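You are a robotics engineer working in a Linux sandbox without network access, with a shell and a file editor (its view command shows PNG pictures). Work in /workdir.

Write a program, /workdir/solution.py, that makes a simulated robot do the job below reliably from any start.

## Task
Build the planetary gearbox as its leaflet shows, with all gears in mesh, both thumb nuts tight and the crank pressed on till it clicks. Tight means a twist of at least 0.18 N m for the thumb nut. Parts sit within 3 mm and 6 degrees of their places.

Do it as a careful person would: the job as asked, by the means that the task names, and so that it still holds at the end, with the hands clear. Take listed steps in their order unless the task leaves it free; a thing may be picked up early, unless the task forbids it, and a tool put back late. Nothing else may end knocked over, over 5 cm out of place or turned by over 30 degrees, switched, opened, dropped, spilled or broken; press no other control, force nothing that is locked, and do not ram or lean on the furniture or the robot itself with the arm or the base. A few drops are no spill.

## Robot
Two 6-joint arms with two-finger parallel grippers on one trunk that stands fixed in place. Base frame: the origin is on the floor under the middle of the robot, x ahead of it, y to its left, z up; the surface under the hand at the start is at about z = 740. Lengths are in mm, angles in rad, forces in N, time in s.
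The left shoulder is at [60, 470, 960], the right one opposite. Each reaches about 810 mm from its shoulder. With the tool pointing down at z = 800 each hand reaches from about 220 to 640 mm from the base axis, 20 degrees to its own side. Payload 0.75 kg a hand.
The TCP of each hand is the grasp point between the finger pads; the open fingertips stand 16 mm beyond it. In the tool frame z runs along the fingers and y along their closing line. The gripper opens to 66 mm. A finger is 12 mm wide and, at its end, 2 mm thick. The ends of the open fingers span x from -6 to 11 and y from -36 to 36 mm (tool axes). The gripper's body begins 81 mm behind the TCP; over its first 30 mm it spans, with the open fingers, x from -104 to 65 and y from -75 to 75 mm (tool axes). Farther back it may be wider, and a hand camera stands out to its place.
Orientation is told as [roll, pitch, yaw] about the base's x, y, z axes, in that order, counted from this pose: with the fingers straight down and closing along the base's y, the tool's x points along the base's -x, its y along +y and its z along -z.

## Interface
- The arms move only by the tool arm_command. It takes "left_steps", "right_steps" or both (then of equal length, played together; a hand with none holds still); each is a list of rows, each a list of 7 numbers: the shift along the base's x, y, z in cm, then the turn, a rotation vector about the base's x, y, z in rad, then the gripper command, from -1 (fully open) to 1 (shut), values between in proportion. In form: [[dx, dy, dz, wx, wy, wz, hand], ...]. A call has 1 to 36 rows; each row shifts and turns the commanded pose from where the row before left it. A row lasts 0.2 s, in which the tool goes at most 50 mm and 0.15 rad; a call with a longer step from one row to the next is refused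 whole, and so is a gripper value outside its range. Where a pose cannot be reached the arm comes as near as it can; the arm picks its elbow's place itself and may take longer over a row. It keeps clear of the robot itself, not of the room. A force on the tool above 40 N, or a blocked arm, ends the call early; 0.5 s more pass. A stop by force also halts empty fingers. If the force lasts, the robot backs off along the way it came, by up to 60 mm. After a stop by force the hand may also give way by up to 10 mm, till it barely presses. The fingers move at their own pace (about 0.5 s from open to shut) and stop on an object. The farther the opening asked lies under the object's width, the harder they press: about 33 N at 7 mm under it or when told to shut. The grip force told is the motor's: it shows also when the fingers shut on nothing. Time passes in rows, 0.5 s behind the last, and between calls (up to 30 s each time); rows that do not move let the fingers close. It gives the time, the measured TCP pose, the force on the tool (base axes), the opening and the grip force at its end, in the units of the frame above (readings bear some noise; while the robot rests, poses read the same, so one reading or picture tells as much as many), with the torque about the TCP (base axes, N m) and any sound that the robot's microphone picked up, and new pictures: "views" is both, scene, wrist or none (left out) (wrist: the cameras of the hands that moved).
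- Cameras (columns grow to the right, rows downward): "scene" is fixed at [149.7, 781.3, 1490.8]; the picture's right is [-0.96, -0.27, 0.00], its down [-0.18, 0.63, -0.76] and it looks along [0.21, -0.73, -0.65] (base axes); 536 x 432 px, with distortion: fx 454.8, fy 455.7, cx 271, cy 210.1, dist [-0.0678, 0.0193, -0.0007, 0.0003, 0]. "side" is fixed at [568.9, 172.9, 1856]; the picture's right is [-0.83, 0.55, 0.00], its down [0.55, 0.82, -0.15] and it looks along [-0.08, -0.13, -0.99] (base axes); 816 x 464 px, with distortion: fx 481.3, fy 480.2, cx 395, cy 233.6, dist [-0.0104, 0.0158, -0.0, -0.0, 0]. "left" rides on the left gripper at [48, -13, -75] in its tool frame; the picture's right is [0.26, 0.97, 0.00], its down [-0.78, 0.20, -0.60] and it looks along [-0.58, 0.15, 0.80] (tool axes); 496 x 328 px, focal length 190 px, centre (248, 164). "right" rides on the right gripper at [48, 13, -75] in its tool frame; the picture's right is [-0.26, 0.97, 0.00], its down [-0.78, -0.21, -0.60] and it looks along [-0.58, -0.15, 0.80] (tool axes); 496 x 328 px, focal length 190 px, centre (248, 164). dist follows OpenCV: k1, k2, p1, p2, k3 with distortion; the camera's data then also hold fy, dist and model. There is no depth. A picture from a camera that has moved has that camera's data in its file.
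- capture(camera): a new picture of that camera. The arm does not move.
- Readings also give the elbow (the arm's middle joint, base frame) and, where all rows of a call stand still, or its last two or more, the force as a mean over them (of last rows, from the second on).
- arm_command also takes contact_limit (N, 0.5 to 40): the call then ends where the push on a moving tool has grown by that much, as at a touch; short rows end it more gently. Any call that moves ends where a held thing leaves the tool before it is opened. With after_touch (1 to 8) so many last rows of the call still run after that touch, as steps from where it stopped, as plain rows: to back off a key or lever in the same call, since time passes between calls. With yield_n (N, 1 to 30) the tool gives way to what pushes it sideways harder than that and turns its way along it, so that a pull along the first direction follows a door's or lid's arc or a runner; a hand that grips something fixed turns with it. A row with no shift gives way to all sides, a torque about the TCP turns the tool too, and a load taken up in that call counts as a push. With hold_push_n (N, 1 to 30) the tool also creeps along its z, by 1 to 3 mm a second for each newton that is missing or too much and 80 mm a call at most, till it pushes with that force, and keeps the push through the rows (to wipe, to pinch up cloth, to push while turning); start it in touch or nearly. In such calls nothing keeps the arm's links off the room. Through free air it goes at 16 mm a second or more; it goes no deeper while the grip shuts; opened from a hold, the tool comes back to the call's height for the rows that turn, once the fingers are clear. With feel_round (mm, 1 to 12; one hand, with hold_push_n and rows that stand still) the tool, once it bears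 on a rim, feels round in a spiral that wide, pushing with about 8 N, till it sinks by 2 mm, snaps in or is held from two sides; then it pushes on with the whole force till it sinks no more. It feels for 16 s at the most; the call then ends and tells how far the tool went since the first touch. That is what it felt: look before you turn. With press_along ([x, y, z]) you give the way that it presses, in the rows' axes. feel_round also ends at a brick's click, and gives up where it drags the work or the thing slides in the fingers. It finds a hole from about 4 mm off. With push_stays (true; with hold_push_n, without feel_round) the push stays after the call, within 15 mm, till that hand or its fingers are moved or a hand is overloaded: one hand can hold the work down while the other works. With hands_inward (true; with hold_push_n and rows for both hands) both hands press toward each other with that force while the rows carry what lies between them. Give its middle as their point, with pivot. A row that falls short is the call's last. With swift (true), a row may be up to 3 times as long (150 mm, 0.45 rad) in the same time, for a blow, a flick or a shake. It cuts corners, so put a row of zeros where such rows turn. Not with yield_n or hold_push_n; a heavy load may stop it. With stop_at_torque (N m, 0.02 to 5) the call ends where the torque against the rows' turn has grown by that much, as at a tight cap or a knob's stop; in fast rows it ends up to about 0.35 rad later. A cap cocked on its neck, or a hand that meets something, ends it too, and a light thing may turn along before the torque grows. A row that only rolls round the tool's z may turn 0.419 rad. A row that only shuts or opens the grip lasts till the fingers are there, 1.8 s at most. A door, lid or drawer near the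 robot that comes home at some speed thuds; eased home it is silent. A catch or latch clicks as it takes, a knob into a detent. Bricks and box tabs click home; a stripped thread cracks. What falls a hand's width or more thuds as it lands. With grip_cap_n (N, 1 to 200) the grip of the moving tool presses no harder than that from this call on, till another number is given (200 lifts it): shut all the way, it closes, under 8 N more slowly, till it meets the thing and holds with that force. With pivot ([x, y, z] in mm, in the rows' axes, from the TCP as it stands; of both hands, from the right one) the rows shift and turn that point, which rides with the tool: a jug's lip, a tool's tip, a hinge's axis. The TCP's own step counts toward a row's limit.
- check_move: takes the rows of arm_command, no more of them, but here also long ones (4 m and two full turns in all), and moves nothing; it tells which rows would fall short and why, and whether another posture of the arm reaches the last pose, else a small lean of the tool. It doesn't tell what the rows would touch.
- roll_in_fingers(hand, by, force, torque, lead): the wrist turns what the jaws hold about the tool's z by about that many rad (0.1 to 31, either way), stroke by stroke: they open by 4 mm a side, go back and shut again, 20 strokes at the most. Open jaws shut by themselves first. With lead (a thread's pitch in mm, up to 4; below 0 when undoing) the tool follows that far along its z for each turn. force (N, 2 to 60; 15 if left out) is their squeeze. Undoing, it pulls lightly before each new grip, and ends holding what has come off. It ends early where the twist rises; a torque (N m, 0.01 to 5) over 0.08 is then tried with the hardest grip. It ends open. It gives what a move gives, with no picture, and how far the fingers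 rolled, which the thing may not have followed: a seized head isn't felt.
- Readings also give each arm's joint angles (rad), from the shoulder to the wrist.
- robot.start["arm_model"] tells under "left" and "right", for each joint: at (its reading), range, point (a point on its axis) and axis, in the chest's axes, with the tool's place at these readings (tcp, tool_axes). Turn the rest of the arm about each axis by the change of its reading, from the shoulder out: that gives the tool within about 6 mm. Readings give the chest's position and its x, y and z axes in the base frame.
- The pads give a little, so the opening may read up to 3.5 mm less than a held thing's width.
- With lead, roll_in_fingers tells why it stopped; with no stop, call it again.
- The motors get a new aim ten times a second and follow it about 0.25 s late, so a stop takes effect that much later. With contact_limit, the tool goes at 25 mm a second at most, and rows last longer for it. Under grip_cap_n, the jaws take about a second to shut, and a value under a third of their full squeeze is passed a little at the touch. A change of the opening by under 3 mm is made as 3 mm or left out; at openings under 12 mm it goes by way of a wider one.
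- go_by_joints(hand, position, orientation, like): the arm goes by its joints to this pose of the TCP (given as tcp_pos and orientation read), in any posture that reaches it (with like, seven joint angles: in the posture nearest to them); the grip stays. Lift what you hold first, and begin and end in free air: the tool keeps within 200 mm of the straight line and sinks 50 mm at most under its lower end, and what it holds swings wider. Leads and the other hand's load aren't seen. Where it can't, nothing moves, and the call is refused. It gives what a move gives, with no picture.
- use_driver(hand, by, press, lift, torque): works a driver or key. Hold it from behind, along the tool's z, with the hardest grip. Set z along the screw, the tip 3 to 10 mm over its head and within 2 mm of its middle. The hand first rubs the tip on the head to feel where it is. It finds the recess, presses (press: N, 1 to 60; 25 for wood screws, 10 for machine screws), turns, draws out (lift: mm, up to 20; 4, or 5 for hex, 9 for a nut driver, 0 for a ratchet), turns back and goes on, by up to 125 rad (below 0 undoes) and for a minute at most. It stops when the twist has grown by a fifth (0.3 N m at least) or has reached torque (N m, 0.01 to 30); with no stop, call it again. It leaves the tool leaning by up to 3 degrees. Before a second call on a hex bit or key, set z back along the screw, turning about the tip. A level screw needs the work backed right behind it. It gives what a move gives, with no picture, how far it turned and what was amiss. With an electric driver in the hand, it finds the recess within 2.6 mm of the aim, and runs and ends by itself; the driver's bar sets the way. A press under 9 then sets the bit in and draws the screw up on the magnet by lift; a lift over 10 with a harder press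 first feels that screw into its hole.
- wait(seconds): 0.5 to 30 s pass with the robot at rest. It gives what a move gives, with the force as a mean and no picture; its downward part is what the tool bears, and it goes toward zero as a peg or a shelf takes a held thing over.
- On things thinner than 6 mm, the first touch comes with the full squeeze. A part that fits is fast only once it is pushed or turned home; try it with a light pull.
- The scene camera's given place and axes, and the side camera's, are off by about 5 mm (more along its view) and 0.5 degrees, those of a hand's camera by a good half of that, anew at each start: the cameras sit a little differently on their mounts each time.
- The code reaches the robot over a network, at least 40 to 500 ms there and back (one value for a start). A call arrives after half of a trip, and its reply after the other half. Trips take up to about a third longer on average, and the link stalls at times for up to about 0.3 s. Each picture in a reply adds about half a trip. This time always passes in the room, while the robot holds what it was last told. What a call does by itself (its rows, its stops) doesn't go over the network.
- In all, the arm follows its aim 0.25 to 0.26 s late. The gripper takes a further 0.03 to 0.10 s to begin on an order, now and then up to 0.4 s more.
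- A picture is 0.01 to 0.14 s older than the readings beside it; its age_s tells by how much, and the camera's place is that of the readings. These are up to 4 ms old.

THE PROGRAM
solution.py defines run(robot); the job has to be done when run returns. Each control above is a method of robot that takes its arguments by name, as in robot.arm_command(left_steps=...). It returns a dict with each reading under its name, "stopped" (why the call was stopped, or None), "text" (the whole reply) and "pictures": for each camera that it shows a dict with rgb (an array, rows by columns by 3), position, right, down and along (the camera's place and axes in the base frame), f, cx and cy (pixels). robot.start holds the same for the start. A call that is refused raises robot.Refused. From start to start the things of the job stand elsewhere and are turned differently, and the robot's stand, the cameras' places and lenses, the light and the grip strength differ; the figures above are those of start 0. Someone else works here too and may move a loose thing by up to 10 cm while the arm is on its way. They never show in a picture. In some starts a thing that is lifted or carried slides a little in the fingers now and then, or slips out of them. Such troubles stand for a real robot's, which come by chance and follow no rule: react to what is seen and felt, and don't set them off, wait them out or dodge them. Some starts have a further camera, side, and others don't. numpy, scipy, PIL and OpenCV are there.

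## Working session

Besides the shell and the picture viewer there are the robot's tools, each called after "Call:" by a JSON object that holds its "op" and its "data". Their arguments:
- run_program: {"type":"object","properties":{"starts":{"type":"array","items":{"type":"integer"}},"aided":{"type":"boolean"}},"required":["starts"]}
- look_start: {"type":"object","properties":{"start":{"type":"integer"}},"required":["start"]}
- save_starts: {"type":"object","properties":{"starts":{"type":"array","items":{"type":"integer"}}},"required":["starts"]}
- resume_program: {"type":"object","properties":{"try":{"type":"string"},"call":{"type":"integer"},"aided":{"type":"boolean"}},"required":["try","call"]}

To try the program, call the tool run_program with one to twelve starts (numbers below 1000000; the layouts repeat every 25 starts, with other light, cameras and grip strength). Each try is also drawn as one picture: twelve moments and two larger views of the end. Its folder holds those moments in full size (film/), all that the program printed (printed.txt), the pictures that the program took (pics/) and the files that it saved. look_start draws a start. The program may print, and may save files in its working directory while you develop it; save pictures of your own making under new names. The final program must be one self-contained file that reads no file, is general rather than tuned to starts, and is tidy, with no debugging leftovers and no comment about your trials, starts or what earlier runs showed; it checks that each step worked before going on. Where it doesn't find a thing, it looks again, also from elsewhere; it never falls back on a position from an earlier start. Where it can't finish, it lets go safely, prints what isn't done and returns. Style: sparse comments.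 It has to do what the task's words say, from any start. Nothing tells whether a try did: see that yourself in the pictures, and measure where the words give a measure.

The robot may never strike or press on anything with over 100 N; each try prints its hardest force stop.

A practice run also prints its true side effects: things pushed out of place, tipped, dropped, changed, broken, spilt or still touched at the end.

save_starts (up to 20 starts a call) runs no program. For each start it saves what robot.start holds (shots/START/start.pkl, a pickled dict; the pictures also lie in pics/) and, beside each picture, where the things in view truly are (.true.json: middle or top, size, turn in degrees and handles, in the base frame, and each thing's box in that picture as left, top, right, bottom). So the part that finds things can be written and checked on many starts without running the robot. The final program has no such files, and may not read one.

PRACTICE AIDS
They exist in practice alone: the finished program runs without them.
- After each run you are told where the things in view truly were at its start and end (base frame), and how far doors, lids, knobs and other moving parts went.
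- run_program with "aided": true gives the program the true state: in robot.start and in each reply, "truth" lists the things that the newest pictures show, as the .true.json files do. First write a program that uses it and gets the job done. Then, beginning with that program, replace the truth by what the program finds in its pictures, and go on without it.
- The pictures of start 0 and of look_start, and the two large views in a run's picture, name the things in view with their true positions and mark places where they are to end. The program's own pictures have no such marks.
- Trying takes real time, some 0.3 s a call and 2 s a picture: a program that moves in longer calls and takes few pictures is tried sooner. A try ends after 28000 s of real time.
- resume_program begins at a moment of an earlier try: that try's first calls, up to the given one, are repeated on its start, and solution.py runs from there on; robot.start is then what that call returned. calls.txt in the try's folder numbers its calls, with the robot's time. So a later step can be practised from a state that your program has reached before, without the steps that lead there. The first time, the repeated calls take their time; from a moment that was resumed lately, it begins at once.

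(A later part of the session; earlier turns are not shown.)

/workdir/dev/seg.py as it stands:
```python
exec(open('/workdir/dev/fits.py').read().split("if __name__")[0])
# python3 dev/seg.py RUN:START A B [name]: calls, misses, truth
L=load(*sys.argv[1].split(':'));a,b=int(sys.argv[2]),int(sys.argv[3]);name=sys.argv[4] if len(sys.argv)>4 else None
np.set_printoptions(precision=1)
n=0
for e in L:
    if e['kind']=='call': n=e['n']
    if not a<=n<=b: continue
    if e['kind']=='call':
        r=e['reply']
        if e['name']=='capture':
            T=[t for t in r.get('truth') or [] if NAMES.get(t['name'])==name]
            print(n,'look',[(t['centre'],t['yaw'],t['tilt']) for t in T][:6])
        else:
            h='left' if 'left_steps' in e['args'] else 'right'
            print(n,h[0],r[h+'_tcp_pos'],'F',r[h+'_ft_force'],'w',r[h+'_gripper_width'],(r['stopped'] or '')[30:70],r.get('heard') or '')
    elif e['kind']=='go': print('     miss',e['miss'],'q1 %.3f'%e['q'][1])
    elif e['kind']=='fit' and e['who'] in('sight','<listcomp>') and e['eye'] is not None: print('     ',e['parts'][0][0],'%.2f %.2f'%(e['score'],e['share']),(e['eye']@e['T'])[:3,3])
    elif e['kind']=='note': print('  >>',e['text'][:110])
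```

View /workdir/dev/v/a.png

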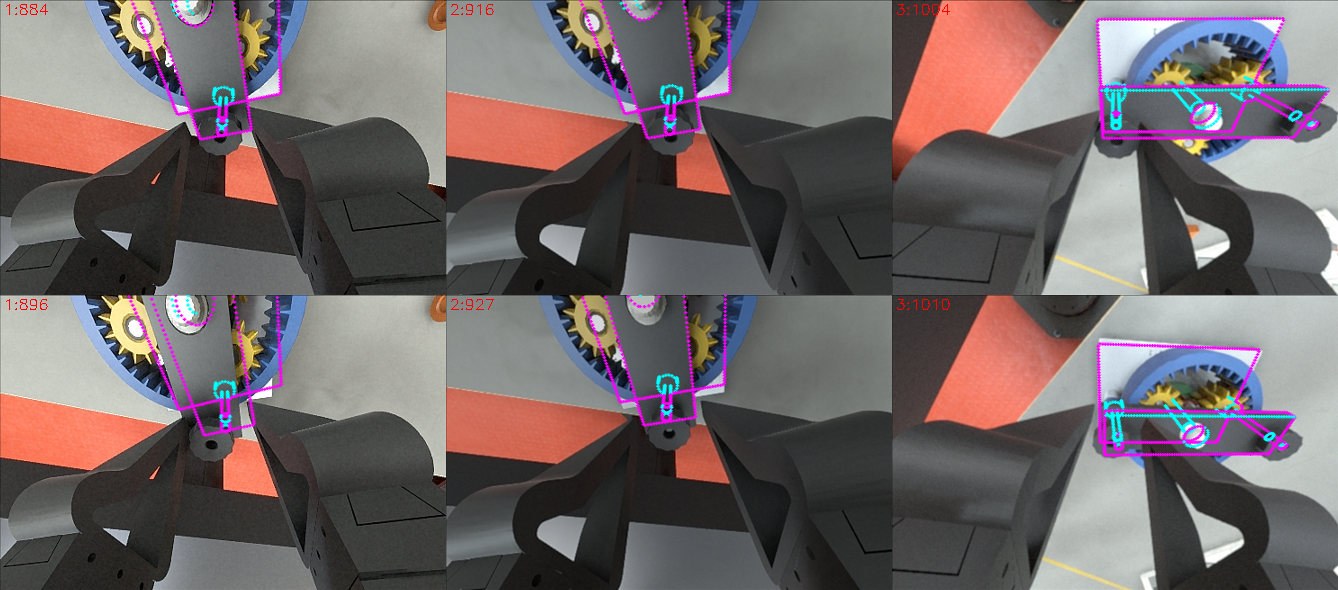

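```bash
cd /workdir && python3 dev/seg.py 31:1 882 897 nut | cut -c1-110 | grep -v "^      "; python3 dev/seg.py 31:1 726 738 nut | cut -c1-100 | grep -v "^      "; grep -h "tighten\|STEP 1[5-9]" runs/031_start[123]/notes.txt | cut -c1-60 | tr '\n' ' '
```

```text
882 look [([418.0, 37.0, 826.0], -102.0, 0), ([305.0, -15.0, 832.0], 4.0, 0)]
883 r [300.3, -10.7, 839.4] F [0.7, 3.1, -0.3] w 37.7  
     miss [-1.2  0.8 -7.1] q1 0.665
884 look [([418.0, 37.0, 826.0], -102.0, 0), ([305.0, -15.0, 832.0], 4.0, 0)]
885 r [300.4, -10.9, 847.0] F [-2.7, -6.3, 0.6] w 37.7  
     miss [0.3 0.1 4.4] q1 0.665
886 r [300.3, -10.8, 845.0] F [-4.2, -5.9, 0.8] w 37.7  
     miss [0.2 0.1 2.4] q1 0.672
887 r [300.2, -11.3, 843.7] F [-3.7, -5.7, 1.0] w 37.7  
     miss [ 0.1 -0.4  1.1] q1 0.677
888 r [300.3, -11.1, 843.9] F [-1.0, -0.8, -1.2] w 37.7  
889 r [301.2, -11.5, 844.0] F [1.5, 2.4, -0.3] w 22.9  
890 r [295.6, -8.7, 843.3] F [1.3, 5.2, 0.5] w 23.2  
891 r [295.8, -8.6, 843.3] F [2.2, 4.6, -1.7] w 23.2  
892 r [294.3, -7.8, 843.2] F [0.5, 2.4, -0.9] w 39.1  
893 r [292.7, -5.8, 853.9] F [2.3, 3.8, -3.0] w 39.1  
     miss [-1.8  1.9  6.5] q1 0.660
894 r [300.0, -7.5, 843.2] F [1.2, 0.9, 0.0] w 39.1  
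895 r [300.2, -9.6, 835.8] F [2.9, 3.8, -1.7] w 39.1  
     miss [  0.1   1.3 -10.7] q1 0.701
896 look [([413.0, 35.0, 826.0], -106.0, 0), ([298.0, -10.0, 831.0], 80.0, 0)]
  >> [896] TROUBLE the base isn't where it was
897 r [306.2, -448.9, 951.1] F [3.8, 0.0, 0.7] w 39.1  
     miss [ 2.4 -3.4 11.9] q1 -0.307
726 look [([420.0, 20.0, 831.0], -36.0, 0), ([561.0, 324.0, 747.0], 57.0, 0)]
727 l [420.1, 19.2, 851.2] F [8.0, -9.7, -0.5] w 38.9  
     miss [ 1.1 -0.1  9. ] q1 0.921
728 l [418.3, 19.7, 849.8] F [-3.2, 3.8, 1.2] w 38.9  
     miss [-0.7  0.4  7.6] q1 0.924
729 l [418.8, 19.2, 842.6] F [-6.9, 8.9, 1.0] w 38.9  
     miss [-0.2 -0.1  0.4] q1 0.942
730 l [418.0, 19.9, 838.1] F [5.8, -6.6, -0.7] w 38.9  
731 l [419.0, 20.9, 838.3] F [3.9, -5.5, -0.5] w 24.6  
732 l [418.7, 20.9, 838.5] F [2.8, -2.6, -2.7] w 24.1  
733 l [418.7, 21.0, 838.5] F [-4.3, 4.5, -4.2] w 24.1  
734 l [418.8, 20.9, 838.7] F [0.9, -0.7, -0.5] w 39.1  
735 l [419.7, 20.4, 845.4] F [0.2, -0.3, -3.2] w 39.1  
     miss [ 0.9 -0.5  2.7] q1 0.946
736 l [420.2, 20.2, 851.2] F [0.0, -0.9, -0.9] w 39.1  
737 l [419.8, 21.1, 848.0] F [-1.0, 0.3, -2.4] w 39.1  
     miss [0.8 1.8 1.8] q1 0.931
738 look [([422.0, 23.0, 830.0], 45.0, 0), ([561.0, 324.0, 747.0], 57.0, 0)]
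[665] STEP 15 the nut [694] STEP 16 tightening a nut [835] tighten 0.2 drag 0.06 [846] tighten 0.28 drag 0.06 [849] STEP 17 the nut [879] STEP 18 tightening a nut [665] STEP 15 the nut [701] STEP 16 tightening a nut [818] tighten 0.13 drag 0.06 [842] tighten 0.19 drag 0.07 [855] tighten 0.27 drag 0.06 [858] STEP 17 the nut [911] STEP 18 tightening a nut [1222] tighten 0.17 drag 0.08 [1245] tighten 0.34 drag 0.07 [1248] STEP 19 the crank [815] STEP 15 the nut [848] STEP 16 tightening a nut [975] tighten 0.28 drag 0.05 [978] STEP 17 the nut 
```

```bash
cd /workdir; wc -l src/* dev/*.py dev/mk.sh; cat dev/mk.sh; cat src/a_geom.py src/e_arm.py
```

```text
   108 src/a_geom.py
   135 src/b_shape.py
    65 src/c_parts.py
   160 src/d_vision.py
   259 src/e_arm.py
   214 src/f_find.py
   355 src/g_bench.py
   367 src/h_job.py
    29 dev/cal5.py
    34 dev/cal5b.py
    13 dev/crop.py
    29 dev/det.py
    53 dev/dims.py
     8 dev/dims2.py
    33 dev/dims3.py
    38 dev/dry.py
    29 dev/fing0.py
    57 dev/fing1.py
    21 dev/fits.py
    21 dev/home.py
    21 dev/hyst.py
    10 dev/hyst2.py
    23 dev/kin.py
    17 dev/lag.py
     9 dev/layouts.py
    43 dev/lib.py
    34 dev/ov.py
    16 dev/plot.py
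    32 dev/pnp0.py
     5 dev/prof.py
    19 dev/seg.py
    14 dev/sheet.py
    11 dev/show.py
    23 dev/stiff.py
     9 dev/summ.py
    15 dev/t1.py
    25 dev/t2.py
    15 dev/t3.py
    23 dev/t4.py
    18 dev/t5.py
    21 dev/t6.py
    24 dev/t7.py
    55 dev/t8.py
    11 dev/tri.py
    71 dev/wrap.py
    26 dev/x1.py
    49 dev/x_lib.py
    13 dev/zoom.py
     2 dev/mk.sh
  2682 total
#!/bin/bash
cd /workdir; cat src/[a-z]_*.py "$@" > solution.py; python3 -m py_compile solution.py && wc -l solution.py
"""Builds the planetary gearbox with two soft arms, guided by the hand cameras."""
import functools
import itertools

import cv2
import numpy as np
from scipy.spatial import ConvexHull
from scipy.spatial.transform import Rotation

PI = np.pi
DEG = PI / 180
TABLE = 740.0
UP = np.array([0.0, 0.0, 1.0])
DOWN = np.diag([-1.0, 1.0, -1.0])
norm = np.linalg.norm


# ---------------------------------------------------------------- poses

def rot(w):
    return cv2.Rodrigues(np.asarray(w, float))[0]


def rotvec(R):
    axis = np.array([R[2, 1] - R[1, 2], R[0, 2] - R[2, 0], R[1, 0] - R[0, 1]]) / 2
    cosine = (np.trace(R) - 1) / 2
    return unit(axis) * np.arctan2(norm(axis), cosine) if cosine > -0.9 else Rotation.from_matrix(R).as_rotvec()


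def rot_y(a):
    return rot([0, a, 0])


def rot_z(a):
    return rot([0, 0, a])


def pose(p=(0, 0, 0), R=None):
    T = np.eye(4)
    T[:3, 3] = p
    if R is not None:
        T[:3, :3] = R
    return T


def flat_pose(x, y, z=TABLE, yaw=0.0):
    return pose([x, y, z], rot_z(yaw))


def inv(T):
    return pose(-T[:3, :3].T @ T[:3, 3], T[:3, :3].T)


def apply(T, P):
    return np.asarray(P, float) @ T[:3, :3].T + T[:3, 3]


def nudged(T, x):
    """T shifted by x[:3] and turned by x[3:], in its own axes."""
    return T @ pose(x[:3], rot(x[3:]))


def offset(A, B):
    D = inv(A) @ B
    return np.r_[D[:3, 3], rotvec(D[:3, :3])]


def shifted(T, d):
    return pose(d) @ T


def turned(T, w, about):
    return pose(about) @ pose(R=rot(w)) @ pose(-np.asarray(about, float)) @ T


def unit(v):
    return v / (norm(v, axis=-1, keepdims=True) + 1e-12)


def wrap(a, period=2 * PI):
    return (a + period / 2) % period - period / 2


def heading(v):
    return np.arctan2(v[1], v[0])


def yaw_of(T):
    return heading(T[:, 0])


def on_table(T):
    return flat_pose(*T[:2, 3], yaw=yaw_of(T))


def tilt_of(T):
    return np.arccos(np.clip(T[2, 2], -1, 1))


def polar(r, a):
    return np.array([r * np.cos(a), r * np.sin(a), 0.0])


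def aligning(a, b):
    """The shortest rotation vector that takes direction a to b."""
    axis = np.cross(a, b)
    return unit(axis) * np.arctan2(norm(axis), np.dot(a, b))



# ---------------------------------------------------------------- the hand

OPEN, TIP = 66.0, 16.0
SEEN_AT = np.array([0.0, -0.48, 1.0])


def prism(profile, y0, y1):
    return np.array([[x, y, z] for y in (y0, y1) for x, z in profile], float)


# Convex blocks in the tool's axes; a finger's y counts from its pad.
FINGER = [np.vstack([prism([(-2.5, 16), (8, 16)], 0, 1.6), prism([(-21.5, -40), (19.5, -40)], 5.3, 25)]),
          prism([(19, -39), (25, -47), (27.6, -52), (27.6, -57), (24, -60.5), (19, -61), (-24, -61), (-21.5, -40)], 6, 25),
          prism([(20, -60), (22, -78), (-24, -78), (-24, -60)], 6, 26)]
BODY = [prism([(-40, -79), (40, -79), (40, -150), (-40, -150)], -76, 76),
        prism([(-104, -81), (-40, -81), (-40, -150), (-110, -150)], -28, 28),
        prism([(38, -70), (66, -78), (70, -130), (38, -130)], -36, 36)]
FINGER_PLANES, BODY_PLANES = ([np.unique(ConvexHull(b).equations.round(4), axis=0) for b in part] for part in (FINGER, BODY))


def hand_gap(T, width, points, enough=15.0):
    """How far the points stay from the hand with its tool at T."""
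    P = apply(inv(T), points)
    P[:, 1] = np.abs(P[:, 1])
    beside = P[(P[:, 1] < width / 2 + 26 + enough) & (np.abs(P[:, 0]) < 28 + enough) & (P[:, 2] < TIP + enough)] - [0, width / 2, 0]
    behind = P[P[:, 2] < enough - 70]
    low = apply(T, np.vstack(BODY))[:, 2].min() - TABLE - 10
    return min(low, *((Q @ planes[:, :3].T + planes[:, 3]).max(1).min(initial=enough)
                      for Q, blocks in ((beside, FINGER_PLANES), (behind, BODY_PLANES)) for planes in blocks))


class FingerLines:
    """The long straight edges of the open fingers, as the hand's camera sees them."""
    paint = "black"

    def __init__(self, width):
        rows = []
        for a, b, out in (([8.95, 3.07, 12], [15.5, 16.69, -20], 1), ([-4.07, 0.6, 11], [-18.15, 4.34, -30], -1)):
            for side in (-1, 1):
                P = (np.linspace(a, b, 32) + [0, width / 2, 0]) * [1, side, 1]
                rows.append(np.c_[P, np.tile(np.r_[unit(P[-1] - P[0]), out, 0.5 * out * side, 0], (32, 1))])
        self.rows = np.vstack(rows)

    def outline(self, eye):
        return self.rows[:, :3], self.rows[:, 3:6], self.rows[:, 6:], np.ones(len(self.rows), bool)


# ---------------------------------------------------------------- the arms

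class Arm:
    """One arm. Poses are true ones as far as its calibration knows; q are joint readings."""
    LOW = np.array([-2.9, -1.7, 0.4, -2.9, 0.16, -2.98])
    HIGH = np.array([2.9, 1.21, 2.95, 2.9, 2.12, 2.98])
    SAG = np.array([0, 20, 9, 0, 0, 0]) * 1e-3
    PLAY = np.array([7, 14, 4, 3, 3, 5]) * 1e-3
    STIFFNESS = np.array([150, 200, 170, 100, 150, 10])
    # Doubts of the calibration: joint zeros, the shoulder's place, the hand's seat.
    DOUBT = np.r_[np.full(6, 2.5 * DEG), np.full(3, 3.0), np.full(3, 1.5), np.full(3, 0.4 * DEG)]

    def __init__(self, robot, name):
        self.robot, self.name = robot, name
        self.side = -1 if name == "left" else 1
        self.shoulder = np.array([60.0, -470.0 * self.side, 960.0])
        self.errors = np.zeros(len(self.DOUBT))
        self.grip, self.held, self.carried, self.gripped, self.clicked = -1.0, None, None, None, False
        self.take(robot.start)
        self.mount = self.told_mount = inv(self.reading) @ Picture(robot.start["pictures"][name]).read
        self.lag = np.array([self.SAG + self.PLAY, self.SAG - self.PLAY])
        self.forget_aim()

    def take(self, reply):
        turn = Rotation.from_euler("xyz", reply[self.name + "_orientation"]).as_matrix()
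        self.reading = pose(reply[self.name + "_tcp_pos"], turn @ DOWN)
        self.q = self.joints(self.reading)
        self.width = reply[self.name + "_gripper_width"]
        self.force = np.array(reply[self.name + "_ft_force"])
        self.twist = -np.dot(reply[self.name + "_ft_torque"], self.reading[:3, 2])
        self.clicked |= any(sound in str(reply.get("heard")) for sound in ("snap", "click"))
        self.reply = reply

    def forget_aim(self):
        self.aim = self.q - self.lag.mean(0)
        self.way = np.zeros(6)

    def forward(self, q):
        R = rot_z(self.side * q[0]) @ rot_y(q[1])
        p = self.shoulder + R @ [60, 0, 300]
        R = R @ rot_y(q[2])
        wrist = p + 300 * R[:, 2]
        R = R @ rot_z(self.side * q[3]) @ rot_y(q[4]) @ rot_z(self.side * q[5])
        return pose(wrist + 200 * R[:, 2], R)

    def joints(self, T):
        w = T[:3, 3] - 200 * T[:3, 2] - self.shoulder
        upper, crook = np.hypot(60, 300), np.arctan2(60, 300)
        bend = np.arccos(np.clip((w @ w - upper ** 2 - 300 ** 2) / (600 * upper), -1, 1))
        lift = np.arctan2(norm(w[:2]), w[2]) - np.arctan2(300 * np.sin(bend), upper + 300 * np.cos(bend))
        M = (rot_z(heading(w)) @ rot_y(lift + bend)).T @ T[:3, :3]
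        return np.array([self.side * heading(w), lift - crook, bend + crook, self.side * heading(M[:, 2]),
                         np.arccos(np.clip(M[2, 2], -1, 1)), self.side * np.arctan2(M[2, 1], -M[2, 0])])

    def tool_at(self, q, errors=None):
        e = self.errors if errors is None else errors
        return nudged(shifted(self.forward(q + e[:6]), e[6:9]), e[9:15])

    @property
    def tool(self):
        return self.tool_at(self.q)

    def solve(self, T):
        e = self.errors
        return self.joints(shifted(T, -e[6:9]) @ inv(nudged(np.eye(4), e[9:15]))) - e[:6]

    def room(self, T):
        """How far the joints stay from their ends at T, in rad; below zero it is out of reach."""
        q = self.solve(T)
        return min((q - self.LOW).min(), (self.HIGH - q).min())

    def straight(self, q0, q1, shares):
        p0, p1 = self.forward(q0)[:3, 3], self.forward(q1)[:3, 3]
        return [self.joints(pose(p0 + s * (p1 - p0), self.forward(q0 + s * (q1 - q0))[:3, :3])) for s in shares]

    def path(self, poses, pace):
        """Joint readings row by row, straight from pose to pose and eased at both ends."""
        rows, q0 = [], self.q
        for T in poses:
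            q1 = self.solve(T)
            move = offset(self.forward(q0), self.forward(q1))
            n = int(max(norm(move[:3]) / pace, norm(move[3:]) / 0.11, abs(q1[5] - q0[5]) / 0.11)) + 1
            steps = np.r_[0.4, np.ones(n - 1), 0.7, 0.3] if n > 1 else np.ones(1)
            rows += self.straight(q0, q1, np.cumsum(steps) / steps.sum())
            q0 = q1
        return rows

    def go(self, *poses, pace=32.0, free=True, **options):
        """Moves through the poses, aiming beyond each joint's friction. Tells why it stopped, if it did."""
        aims, last, way = [], self.q, np.zeros(6)
        for q in self.path(poses, pace):
            moves = np.abs(q - last) > 4e-4
            way = np.where(moves, np.sign(q - last), way)
            last = np.where(moves, q, last)
            aims.append(q - self.lag.mean(0) + way * (self.lag[0] - self.lag[1]) / 2)
        before = self.q
        stopped = self.play(aims, **options)
        if free and not stopped:
            self.learn(way, np.abs(self.q - before).max() > 0.05)
        return stopped

    def learn(self, way, far):
        for j in np.flatnonzero(way):
            k = int(way[j] > 0)
            miss = self.q[j] - self.aim[j] - self.lag[k, j]
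            self.lag[k, j] += miss * (0.8 if far else 0.5)
            self.lag[1 - k, j] += miss * (0.8 if far else 0.25)
        middle = self.lag.mean(0)
        play = np.clip((self.lag[0] - self.lag[1]) / 2, 0.4 * self.PLAY, 1.8 * self.PLAY)
        self.lag = np.array([middle + play, middle - play])

    def play(self, aims, still=1, **options):
        rows, A = [], self.forward(self.aim)
        for q in aims:
            B = self.forward(q)
            shift, turn = B[:3, 3] - A[:3, 3], rotvec(B[:3, :3] @ A[:3, :3].T)
            n = int(max(norm(shift) / 48, norm(turn) / 0.145)) + 1
            rows += [[*(shift / n / 10), *(turn / n), self.grip]] * n
            A = B
        rows += [[0, 0, 0, 0, 0, 0, self.grip]] * still
        for k in range(0, len(rows), 36):
            self.take(self.robot.arm_command(**{self.name + "_steps": rows[k:k + 36]}, **options))
            if self.reply["stopped"]:
                self.forget_aim()
                return self.reply["stopped"]
        self.aim = aims[-1] if aims else self.aim
        return None

    def roll(self, angle, **options):
        """Turns the tool about its z by the last joint alone."""
        n = int(abs(angle) / 0.144) + 1
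        return self.play([self.aim + np.eye(6)[5] * self.side * angle * k / n for k in range(1, n + 1)], **options)

    def rolled(self, T, angle):
        """T turned about its z till the last joint stands at that angle."""
        return T @ pose(R=rot_z(angle - self.side * self.solve(T)[5]))

    def rest(self, T=None, push=0.0):
        """Aims so that the arm would rest at T, or where it is, pushing straight down with that force."""
        q = self.q if T is None else self.solve(T)
        lever = np.array([self.forward(q + step)[2, 3] for step in 1e-3 * np.eye(6)]) - self.forward(q)[2, 3]
        return self.play([q - self.lag.mean(0) - push * lever / self.STIFFNESS], still=2)

    def miss(self, T):
        return T[:3, 3] - self.tool[:3, 3]

    def settle(self, T, across=0.6, height=1.2, tries=5):
        for _ in range(tries):
            miss = self.miss(T)
            if norm(miss[:2]) < across and abs(miss[2]) < height and norm(offset(self.tool, T)[3:]) < 0.012 + 0.006 * across:
                break
            self.go(T)

    def set_opening(self, width):
        self.grip = float(np.clip(1 - 2 * width / OPEN, -1, 1))

    def open_to(self, width, **options):
        self.set_opening(width)
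        return self.play([], still=3, **options)

    def look(self):
        return self.view(self.robot.capture(camera=self.name)["pictures"][self.name])

    def view(self, shot):
        """A picture of the hand's camera, with its place and with the fingers masked."""
        pic = Picture(shot)
        pic.arm, pic.q = self, self.joints(pic.read @ inv(self.told_mount))
        hidden = np.zeros(pic.free.shape, np.uint8)
        for side in (-1, 1):
            for block, margin in zip(FINGER, (4, 9, 12)):
                uv = pic.project(apply(inv(self.mount), (block + [0, self.width / 2, 0]) * [1, side, 1]))
                hull = cv2.convexHull(np.clip(uv, -3000, 3000).round().astype(np.int32))
                cv2.fillConvexPoly(hidden, hull, 1)
                cv2.polylines(hidden, [hull], True, 1, margin)
        pic.free = 1 - hidden.astype(np.float32)
        v, u = np.nonzero(pic.free[::4, ::4])
        eye = pic.eye
        rays = pic.rays(4 * np.c_[u, v]) @ eye[:3, :3].T
        x = eye[0, 3] + rays[:, 0] * (eye[2, 3] - TABLE) / np.maximum(-rays[:, 2], 1e-3)
        near = (x > 250) & (x < 660)
        if near.sum() > 400:
            pic.balance(pic.raw[4 * v[near], 4 * u[near]])
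        return pic

    def eye(self, q, errors=None):
        return self.tool_at(q, errors) @ self.mount

    def find_mount(self, shots):
        """Where the camera sits, from how the open fingers show in its pictures."""
        lines, told = [(FingerLines(self.width), np.eye(4))], inv(self.told_mount)
        spread, found = [3, 3, 3, 0.001, 0.001, 0.001], []
        for shot in shots:
            pic = Picture(shot)
            fits = [fit_pose(pic, lines, nudged(told, [x, y, 0, 0, 0, 0]), spread, reaches=(10, 5, 2), prior=told)
                    for x, y in ((0, 0), (4, 0), (-4, 0), (0, 4), (0, -4))]
            best = max(fits, key=lambda fit: fit.score)
            if best.score > 0.55:
                found.append(offset(told, best.T))
        if found:
            self.mount = inv(nudged(told, np.median(found, 0)))

    def viewpoint(self, point, distance, turn=0.0, lean=0.0):
        """A tool pose within reach that shows the point clear of the fingers, or None."""
        out = heading(point - self.shoulder)
        for tilt in np.arange(lean, 56 * DEG, 5 * DEG):
            R = rot_z(out) @ rot_y(-tilt) @ rot_z(turn - out) @ DOWN
            T = pose(point - R @ apply(self.mount, distance * unit(SEEN_AT)), R)
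            if self.room(T) > 0.05:
                return T
        return None
```

```bash
cd /workdir; cat src/h_job.py
```

```text
# ---------------------------------------------------------------- the job

ORDER = ["bearing", "green", "ring", *["planet"] * 3, "red", "ring", *["planet"] * 3, "sun", "bridge", "nut", "nut", "crank"]
# The height of each part's underside on the base, and how far above it the part first meets its guide.
SEAT = dict(bearing=[10], green=[19], ring=[31, 51], planet=[36] * 3 + [56] * 3, red=[36], sun=[56], bridge=[71], nut=[79, 79], crank=[81])
ENTRY = dict(bearing=[55], green=[46], ring=[61, 41], planet=[15] * 6, red=[29], sun=[14], bridge=[21], nut=[13, 13], crank=[12])
# How far above its seat a part may be let go; the fingers take it as deep as they fit.
DROPS = dict(planet=(4, 5.5, 7, 8.5), nut=(6,), crank=(1,))
PLATE = np.array([78.0, 55.0])


class Job(Bench):
    @property
    def base(self):
        bases = self.named("base")
        if not bases:
            raise Trouble("the base wasn't found")
        return bases[0]

    def built(self, name):
        return [part for part in self.named(name) if part.seat is not None]

    def loose(self, name=None):
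        return [part for part in self.parts if part.seat is None and part.name != "base" and name in (None, part.name)]

    # ------------------------------------------------ bringing the base within reach of both arms

    def home_cost(self, T):
        """Zero where both arms reach the post from above, and an arm with a nut on its side reaches both studs."""
        sides = {np.sign(nut.T[1, 3]) for nut in self.named("nut")} or {1}
        yaw = min(max(abs(wrap(yaw_of(T) - side * 35 * DEG, PI)) - 22 * DEG, 0) for side in sides)
        return max(norm(T[:2, 3] - [352, 0]) - 15, 0) / 20 + yaw / (10 * DEG)

    @staticmethod
    def way(A, B, steps):
        turn = wrap(yaw_of(B) - yaw_of(A))
        return [flat_pose(*(A[:2, 3] + s * (B - A)[:2, 3]), yaw=yaw_of(A) + s * turn) for s in np.linspace(0, 1, steps)]

    def in_the_way(self, goal):
        way, found = self.way(self.base.T, goal, 9), []
        for part in self.loose():
            points = part.points[::5]
            gaps = [(np.abs(apply(inv(T), points)[:, :2]) - PLATE).max(1).min() for T in way]
            if (gaps < np.r_[0, 8, np.full(6, 14), 22]).any():
                found.append(part)
        return found

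    def plan_base(self):
        """The next move of the base: its grasp, its goal and the parts that lie in the way."""
        base, plans = self.base, []
        grasps = self.grasps(base, LEANS)
        for x, y, yaw in itertools.product((345, 352, 359), (-7, 0, 7), np.arange(-170, 181, 10) * DEG):
            goal = flat_pose(x, y, yaw=yaw)
            turn = abs(wrap(yaw - yaw_of(base.T)))
            if turn < 100 * DEG:
                blockers, home = self.in_the_way(goal), self.home_cost(goal)
                plans.append((len(blockers) + 0.3 * turn + (home + 3) * (home > 0) + norm([x - 352, y]) / 30, goal, blockers))
        for _, goal, blockers in sorted(plans, key=lambda plan: plan[0]):
            for grasp in grasps:
                if all(grasp.arm.room(shifted(T, 40 * UP) @ grasp.T) > 0.03 for T in self.way(base.T, goal, 5)[:0:-1]):
                    return grasp, goal, blockers
        raise Trouble("the base is out of reach")

    def bring_base(self):
        for _ in range(14):
            if self.home_cost(self.base.T) < 0.5:
                self.base.seat = np.eye(4)
                return
            grasp, goal, blockers = self.plan_base()
            if blockers:
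                keep_out = [apply(T, self.base.shape.skin * [1.08, 1.1, 1]) for T in self.way(self.base.T, goal, 9)]
                movable = [part for part in blockers if self.grasps(part, LEANS)] or blockers
                self.move_aside(movable[0], self.grasps, keep_out)
            else:
                self.move_base(grasp, goal)
        raise Trouble("the base couldn't be brought within reach")

    def move_base(self, grasp, goal):
        """Carries the base by its post, just off the table."""
        base, arm = self.base, grasp.arm
        self.pick(base, grasp)
        lag, way = arm.lag.copy(), self.way(base.T, goal, 6)
        for T in [way[0]] * 2 + way + [goal]:
            arm.go(shifted(T, 7 * UP) @ inv(arm.carried), pace=10)
        arm.lag = lag
        arm.go(goal @ inv(arm.carried), pace=3, free=False)
        base.T = on_table(arm.tool @ arm.carried)
        self.let_go(arm, grasp.opening, 70)
        if not self.inspect(arm, base):
            raise Trouble("the base isn't where it was put")

    # ------------------------------------------------ seats

    def seats(self, name):
        """The poses on the base that the next part of this kind may take."""
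        level = len(self.built(name))
        z, turns = SEAT[name][level], np.arange(0, 360, 30) * DEG
        if name in ("ring", "bridge"):
            return [flat_pose(0, 0, z, yaw) for yaw in (0, PI)]
        if name == "nut":
            far = np.sign(self.base.T[0, 0])
            return [flat_pose((-far if level else far) * STUD_X, 0, z, yaw) for yaw in turns]
        if name in ("red", "sun"):
            carrier = self.built("green" if name == "red" else "red")[0]
            return [flat_pose(0, 0, z, 4 * yaw_of(carrier.seat) + yaw) for yaw in turns]
        if name == "planet":
            carrier = self.built("green" if level < 3 else "red")[0]
            pins = [yaw_of(carrier.seat) + k * 2 * PI / 3 for k in range(3)]
            free = [a for a in pins if all(norm(p.seat[:3, 3] - polar(PIN_R, a) - z * UP) > 15 for p in self.built(name))]
            return [flat_pose(*polar(PIN_R, a)[:2], z, 15 * DEG - 2 * a + yaw) for a in free for yaw in turns]
        return [flat_pose(0, 0, z, yaw) for yaw in turns]

    def best_seat(self, part, arm, hold, opening):
        """The cost and the pose of the handiest seat for a part with the tool at hold."""
        others = self.obstacles(self.base.middle, [part])
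        drop = DROPS.get(part.name, [0])[-1]
        rise = ENTRY[part.name][len(self.built(part.name))] + 25 - drop
        return min(((self.reach_cost(arm, self.base.T @ shifted(seat, drop * UP) @ hold, opening, others, rise, 0.2), seat)
                    for seat in self.seats(part.name)), key=lambda pair: pair[0])

    def plan_fit(self, parts):
        """The best way to take one of these parts straight to its seat: the part and its grasp, or None."""
        plans = []
        for part in parts:
            grasps = [] if part.rest else self.grasps(part)
            for arm in self.arms:
                for grasp in [g for g in grasps if g.arm is arm][:1 if PERIOD[part.name] < 1 else 6]:
                    plans.append((grasp.cost + self.best_seat(part, arm, grasp.T, grasp.width + 5)[0], part, grasp))
        cost, *plan = min(plans, key=lambda plan: plan[0], default=[np.inf])
        return plan if cost < np.inf else None

    def fetch(self, name):
        """Takes a part of this kind in a grasp that can seat it, after moving or turning it where need be."""
        for _ in range(5):
            parts = self.loose(name)
            if not parts:
                raise Trouble(f"the {name} wasn't found")
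            plan = self.plan_fit(parts)
            if plan:
                self.pick(*plan)
                return plan
            part = min(parts, key=lambda p: min((g.cost for g in self.grasps(p, LEANS)), default=np.inf))
            if not part.rest:
                self.move_aside(part, lambda p: self.plan_fit([p]))
            elif self.tipping_grasps(part):
                self.tip_up(part)
            else:
                self.move_aside(part, self.tipping_grasps)
        raise Trouble(f"the {name} can't be taken to its seat")

    def tipping_grasps(self, part):
        return [g for g in self.grasps(part, (44, -44, 30, -30)) if g.T[2, 2] < -0.45 and abs(g.T[0, 1]) > 0.9]

    def tip_up(self, part):
        """Turns the crank from its side onto its underside."""
        side = np.sign(RESTS[part.name][part.rest][2, 1])
        tips = [side * a * DEG for a in (0, 8, 17)]
        grasp, T = self.plan_move(part, self.tipping_grasps(part), (), lambda p: self.plan_fit([p]), tips)
        self.pick(part, grasp)
        self.put(grasp.arm, T, grasp.opening)
        part.lay(on_table(part.T), 0)
        if not self.inspect(grasp.arm, part):
            raise Trouble("the crank didn't stand up")

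    # ------------------------------------------------ fitting

    def place_all(self, T):
        for part in self.parts:
            if part.seat is not None:
                part.T = T @ part.seat

    def locate(self, arm, reaches=(5, 3, 2)):
        """Refits the gearbox, the turn of its top carrier and the held part, from one picture."""
        pic = arm.look()
        back = inv(pic.eye)
        if arm.held:
            self.check_hold(arm, pic)
        built = [part for part in self.parts if part.seat is not None]
        fixed = [part for part in built if part.name in ("base", "ring", "bridge")]

        def screens(without):
            return [(p.shape, back @ p.T) for p in built + [arm.held] if p and p not in without]
        level = back @ flat_pose(*self.base.T[:3, 3], yaw_of(self.base.T))
        fit = fit_pose(pic, [(p.shape, p.seat) for p in fixed], level, [6, 6, 2, 0.008, 0.008, 0.1], screens(fixed), reaches)
        if fit.score < 0.3:
            raise Trouble("the base isn't where it was")
        self.place_all(pic.eye @ fit.T)
        for carrier in (self.built("red") or self.built("green"))[:1 - len(self.built("bridge"))]:
            fit = fit_pose(pic, [(carrier.shape, np.eye(4))], back @ carrier.T, [0.3, 0.3, 0.3, 0.003, 0.003, 0.1], screens([carrier]), reaches)
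            if fit.score > 0.3:
                carrier.seat = flat_pose(*carrier.seat[:3, 3], yaw_of(inv(back @ self.base.T) @ fit.T))
        self.place_all(self.base.T)

    def nearest_seat(self, name, seat):
        return min(self.seats(name), key=lambda other: norm(offset(seat, other) * [1, 1, 1, 30, 30, 30]))

    def line_up(self, part, grasp):
        """Brings the held part just over its guide. Gives its seat."""
        arm, entry = grasp.arm, ENTRY[part.name][len(self.built(part.name))]
        seat = self.best_seat(part, arm, inv(arm.carried), grasp.width + 5)[1]

        def target(height):
            return shifted(self.base.T @ seat, (entry + height) * UP) @ inv(arm.carried)
        self.travel(arm, self.aloft(arm, target(25), TABLE + 125))
        self.locate(arm, (8, 4, 2))
        for height in (12, 4, 4):
            seat = self.nearest_seat(part.name, seat)
            arm.go(target(height), pace=8)
            arm.settle(target(height), *((0.4, 1.5) if height < 5 else (1.5, 3)))
            self.locate(arm)
        seat = self.nearest_seat(part.name, seat)
        arm.settle(target(4), 0.4, 1.5)
        return seat

    def insert(self, part, grasp):
        """Lowers the held part to its seat, feeling for the way where it catches. Gives that seat."""
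        arm = grasp.arm
        for _ in range(3):
            seat = self.line_up(part, grasp)
            for drop in DROPS.get(part.name, [0]):
                T = self.base.T @ shifted(seat, drop * UP) @ inv(arm.carried)
                if hand_gap(T, grasp.width + 5, self.obstacles(T[:3, 3], [part])) > 0.5:
                    break
            if self.lower(arm, T) > 4:
                arm.play([], still=5, hold_push_n=5, feel_round=4)
                arm.forget_aim()
            if -arm.miss(T)[2] < 4:
                return seat
        raise Trouble(f"the {part.name} doesn't go in")

    def standing_off(self, arm, part):
        """How high a built part is seen to stand over its seat."""
        pic = arm.look()
        back = inv(pic.eye)
        screens = [(shape, back @ T) for shape, T in self.screens(part.middle, [part])]
        fits = [fit_pose(pic, [(part.shape, np.eye(4))], back @ shifted(part.T, z * UP), [0.7, 0.7, 4, 0.03, 0.03, 0.15], screens, (5, 3, 2))
                for z in (0, 6, 13)]
        return (pic.eye @ max(fits, key=lambda fit: fit.score).T)[2, 3] - part.T[2, 3]

    def fit(self, name):
        part, grasp = self.fetch(name)
        arm = grasp.arm
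        part.seat = self.insert(part, grasp)
        part.T = self.base.T @ part.seat
        self.let_go(arm, grasp.width + 5, TABLE + 115 - part.T[2, 3])
        self.locate(arm)
        self.standing_off(arm, part)

    # ------------------------------------------------ nuts and crank

    def handiest_arm(self, T):
        arm = max(self.arms, key=lambda arm: min(arm.room(arm.rolled(shifted(T, z * UP), 0)) for z in (0, 25)) + 0.1 * (arm is self.active))
        self.use(arm)
        return arm

    def screw_down(self):
        """Turns the loose nut down its stud, stroke by stroke, till it is tight."""
        nut = next(nut for nut in self.built("nut") if not nut.tight)

        def over_nut(height):
            return pose(apply(self.base.T, [*nut.seat[:2, 3], 87 + TIP + height]), DOWN)
        arm, drags, peaks, stopped = self.handiest_arm(over_nut(0)), [], [0, 0], None
        arm.set_opening(39)
        self.travel(arm, arm.rolled(over_nut(25), 0))
        self.locate(arm)
        for _ in range(20):
            arm.go(arm.rolled(over_nut(4), -2.5))
            drags.append(-arm.twist)
            self.locate(arm)
            arm.settle(arm.rolled(over_nut(0), -2.5))
            arm.rest(arm.rolled(over_nut(0), -2.5))
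            arm.open_to(0)
            if abs(arm.width - 24.5) > 4:
                self.let_go(arm, 39)
                raise Trouble("the nut wasn't gripped")
            if stopped:
                peaks.append(self.tighten(arm, np.mean(drags)))
                if peaks[-1] > 0.24 or min(peaks[-3:]) > 0.2:
                    nut.tight = True
                    self.let_go(arm, 39)
                    return
            if not stopped or peaks[-1] < 0.12:
                stopped = arm.roll(2.5 - arm.side * arm.q[5], still=0, stop_at_torque=0.12)
            self.let_go(arm, 39, 4)
        raise Trouble("the nut doesn't get tight")

    @staticmethod
    def tighten(arm, drag):
        """Turns on in small steps. Gives the most twist that the nut took."""
        peak = 0.0
        for step in range(30):
            arm.roll(0.03, still=2)
            twist = arm.twist - drag
            peak = max(peak, twist)
            if peak > 0.27 or twist < peak - 0.12 or (step > 5 and peak < 0.08):
                break
        return peak

    def press_crank(self):
        """Presses on the hub with a fingertip on either side of the shaft, till it clicks."""
        crank = self.built("crank")[0]

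        def over_hub(height):
            return crank.T @ pose([0, 0, 12.5 + height], DOWN) @ pose([-2.6, 0, -TIP])
        arm = self.active if self.active.room(over_hub(20)) > 0.02 else self.handiest_arm(over_hub(0))
        arm.set_opening(17)
        self.travel(arm, over_hub(20))
        for height in (8, 4, 3):
            self.locate(arm)
            arm.settle(over_hub(height), 0.5, 1.5)
        arm.clicked = False
        self.lower(arm, over_hub(0))
        for push in range(8, 44, 3):
            if arm.clicked or arm.rest(over_hub(0), push):
                break
        arm.rest(over_hub(0))
        arm.go(over_hub(30), pace=10)
        if not arm.clicked:
            raise Trouble("the crank didn't click")

    # ------------------------------------------------ the whole job

    def steps(self):
        yield "placing the base", self.bring_base
        for name in ORDER:
            yield f"the {name}", functools.partial(self.fit, name)
            if name == "nut":
                yield "tightening a nut", self.screw_down
        yield "pressing the crank on", self.press_crank

    def free_hands(self):
        for arm in self.arms:
            if arm.held:
                self.set_down(arm)

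    def attempt(self, step):
        """Does a step; after a trouble it frees the hands, looks at the table anew and tries again."""
        for tries in range(5):
            try:
                if tries:
                    self.free_hands()
                    self.search()
                return step()
            except (Trouble, self.robot.Refused) as error:
                trouble = error
        raise Trouble(trouble)

    def retire(self):
        for action in (self.free_hands, *(functools.partial(self.park, arm) for arm in self.arms)):
            try:
                action()
            except (Trouble, self.robot.Refused) as trouble:
                print(f"While clearing the hands: {trouble}.")


def run(robot):
    job = Job(robot)
    to_do = [("finding the parts", job.survey), *job.steps()]
    try:
        while to_do:
            job.attempt(to_do[0][1])
            del to_do[0]
    except Trouble as trouble:
        print(f"Stopped because {trouble}. Not done: {', '.join(what for what, _ in to_do)}.")
    job.retire()
```

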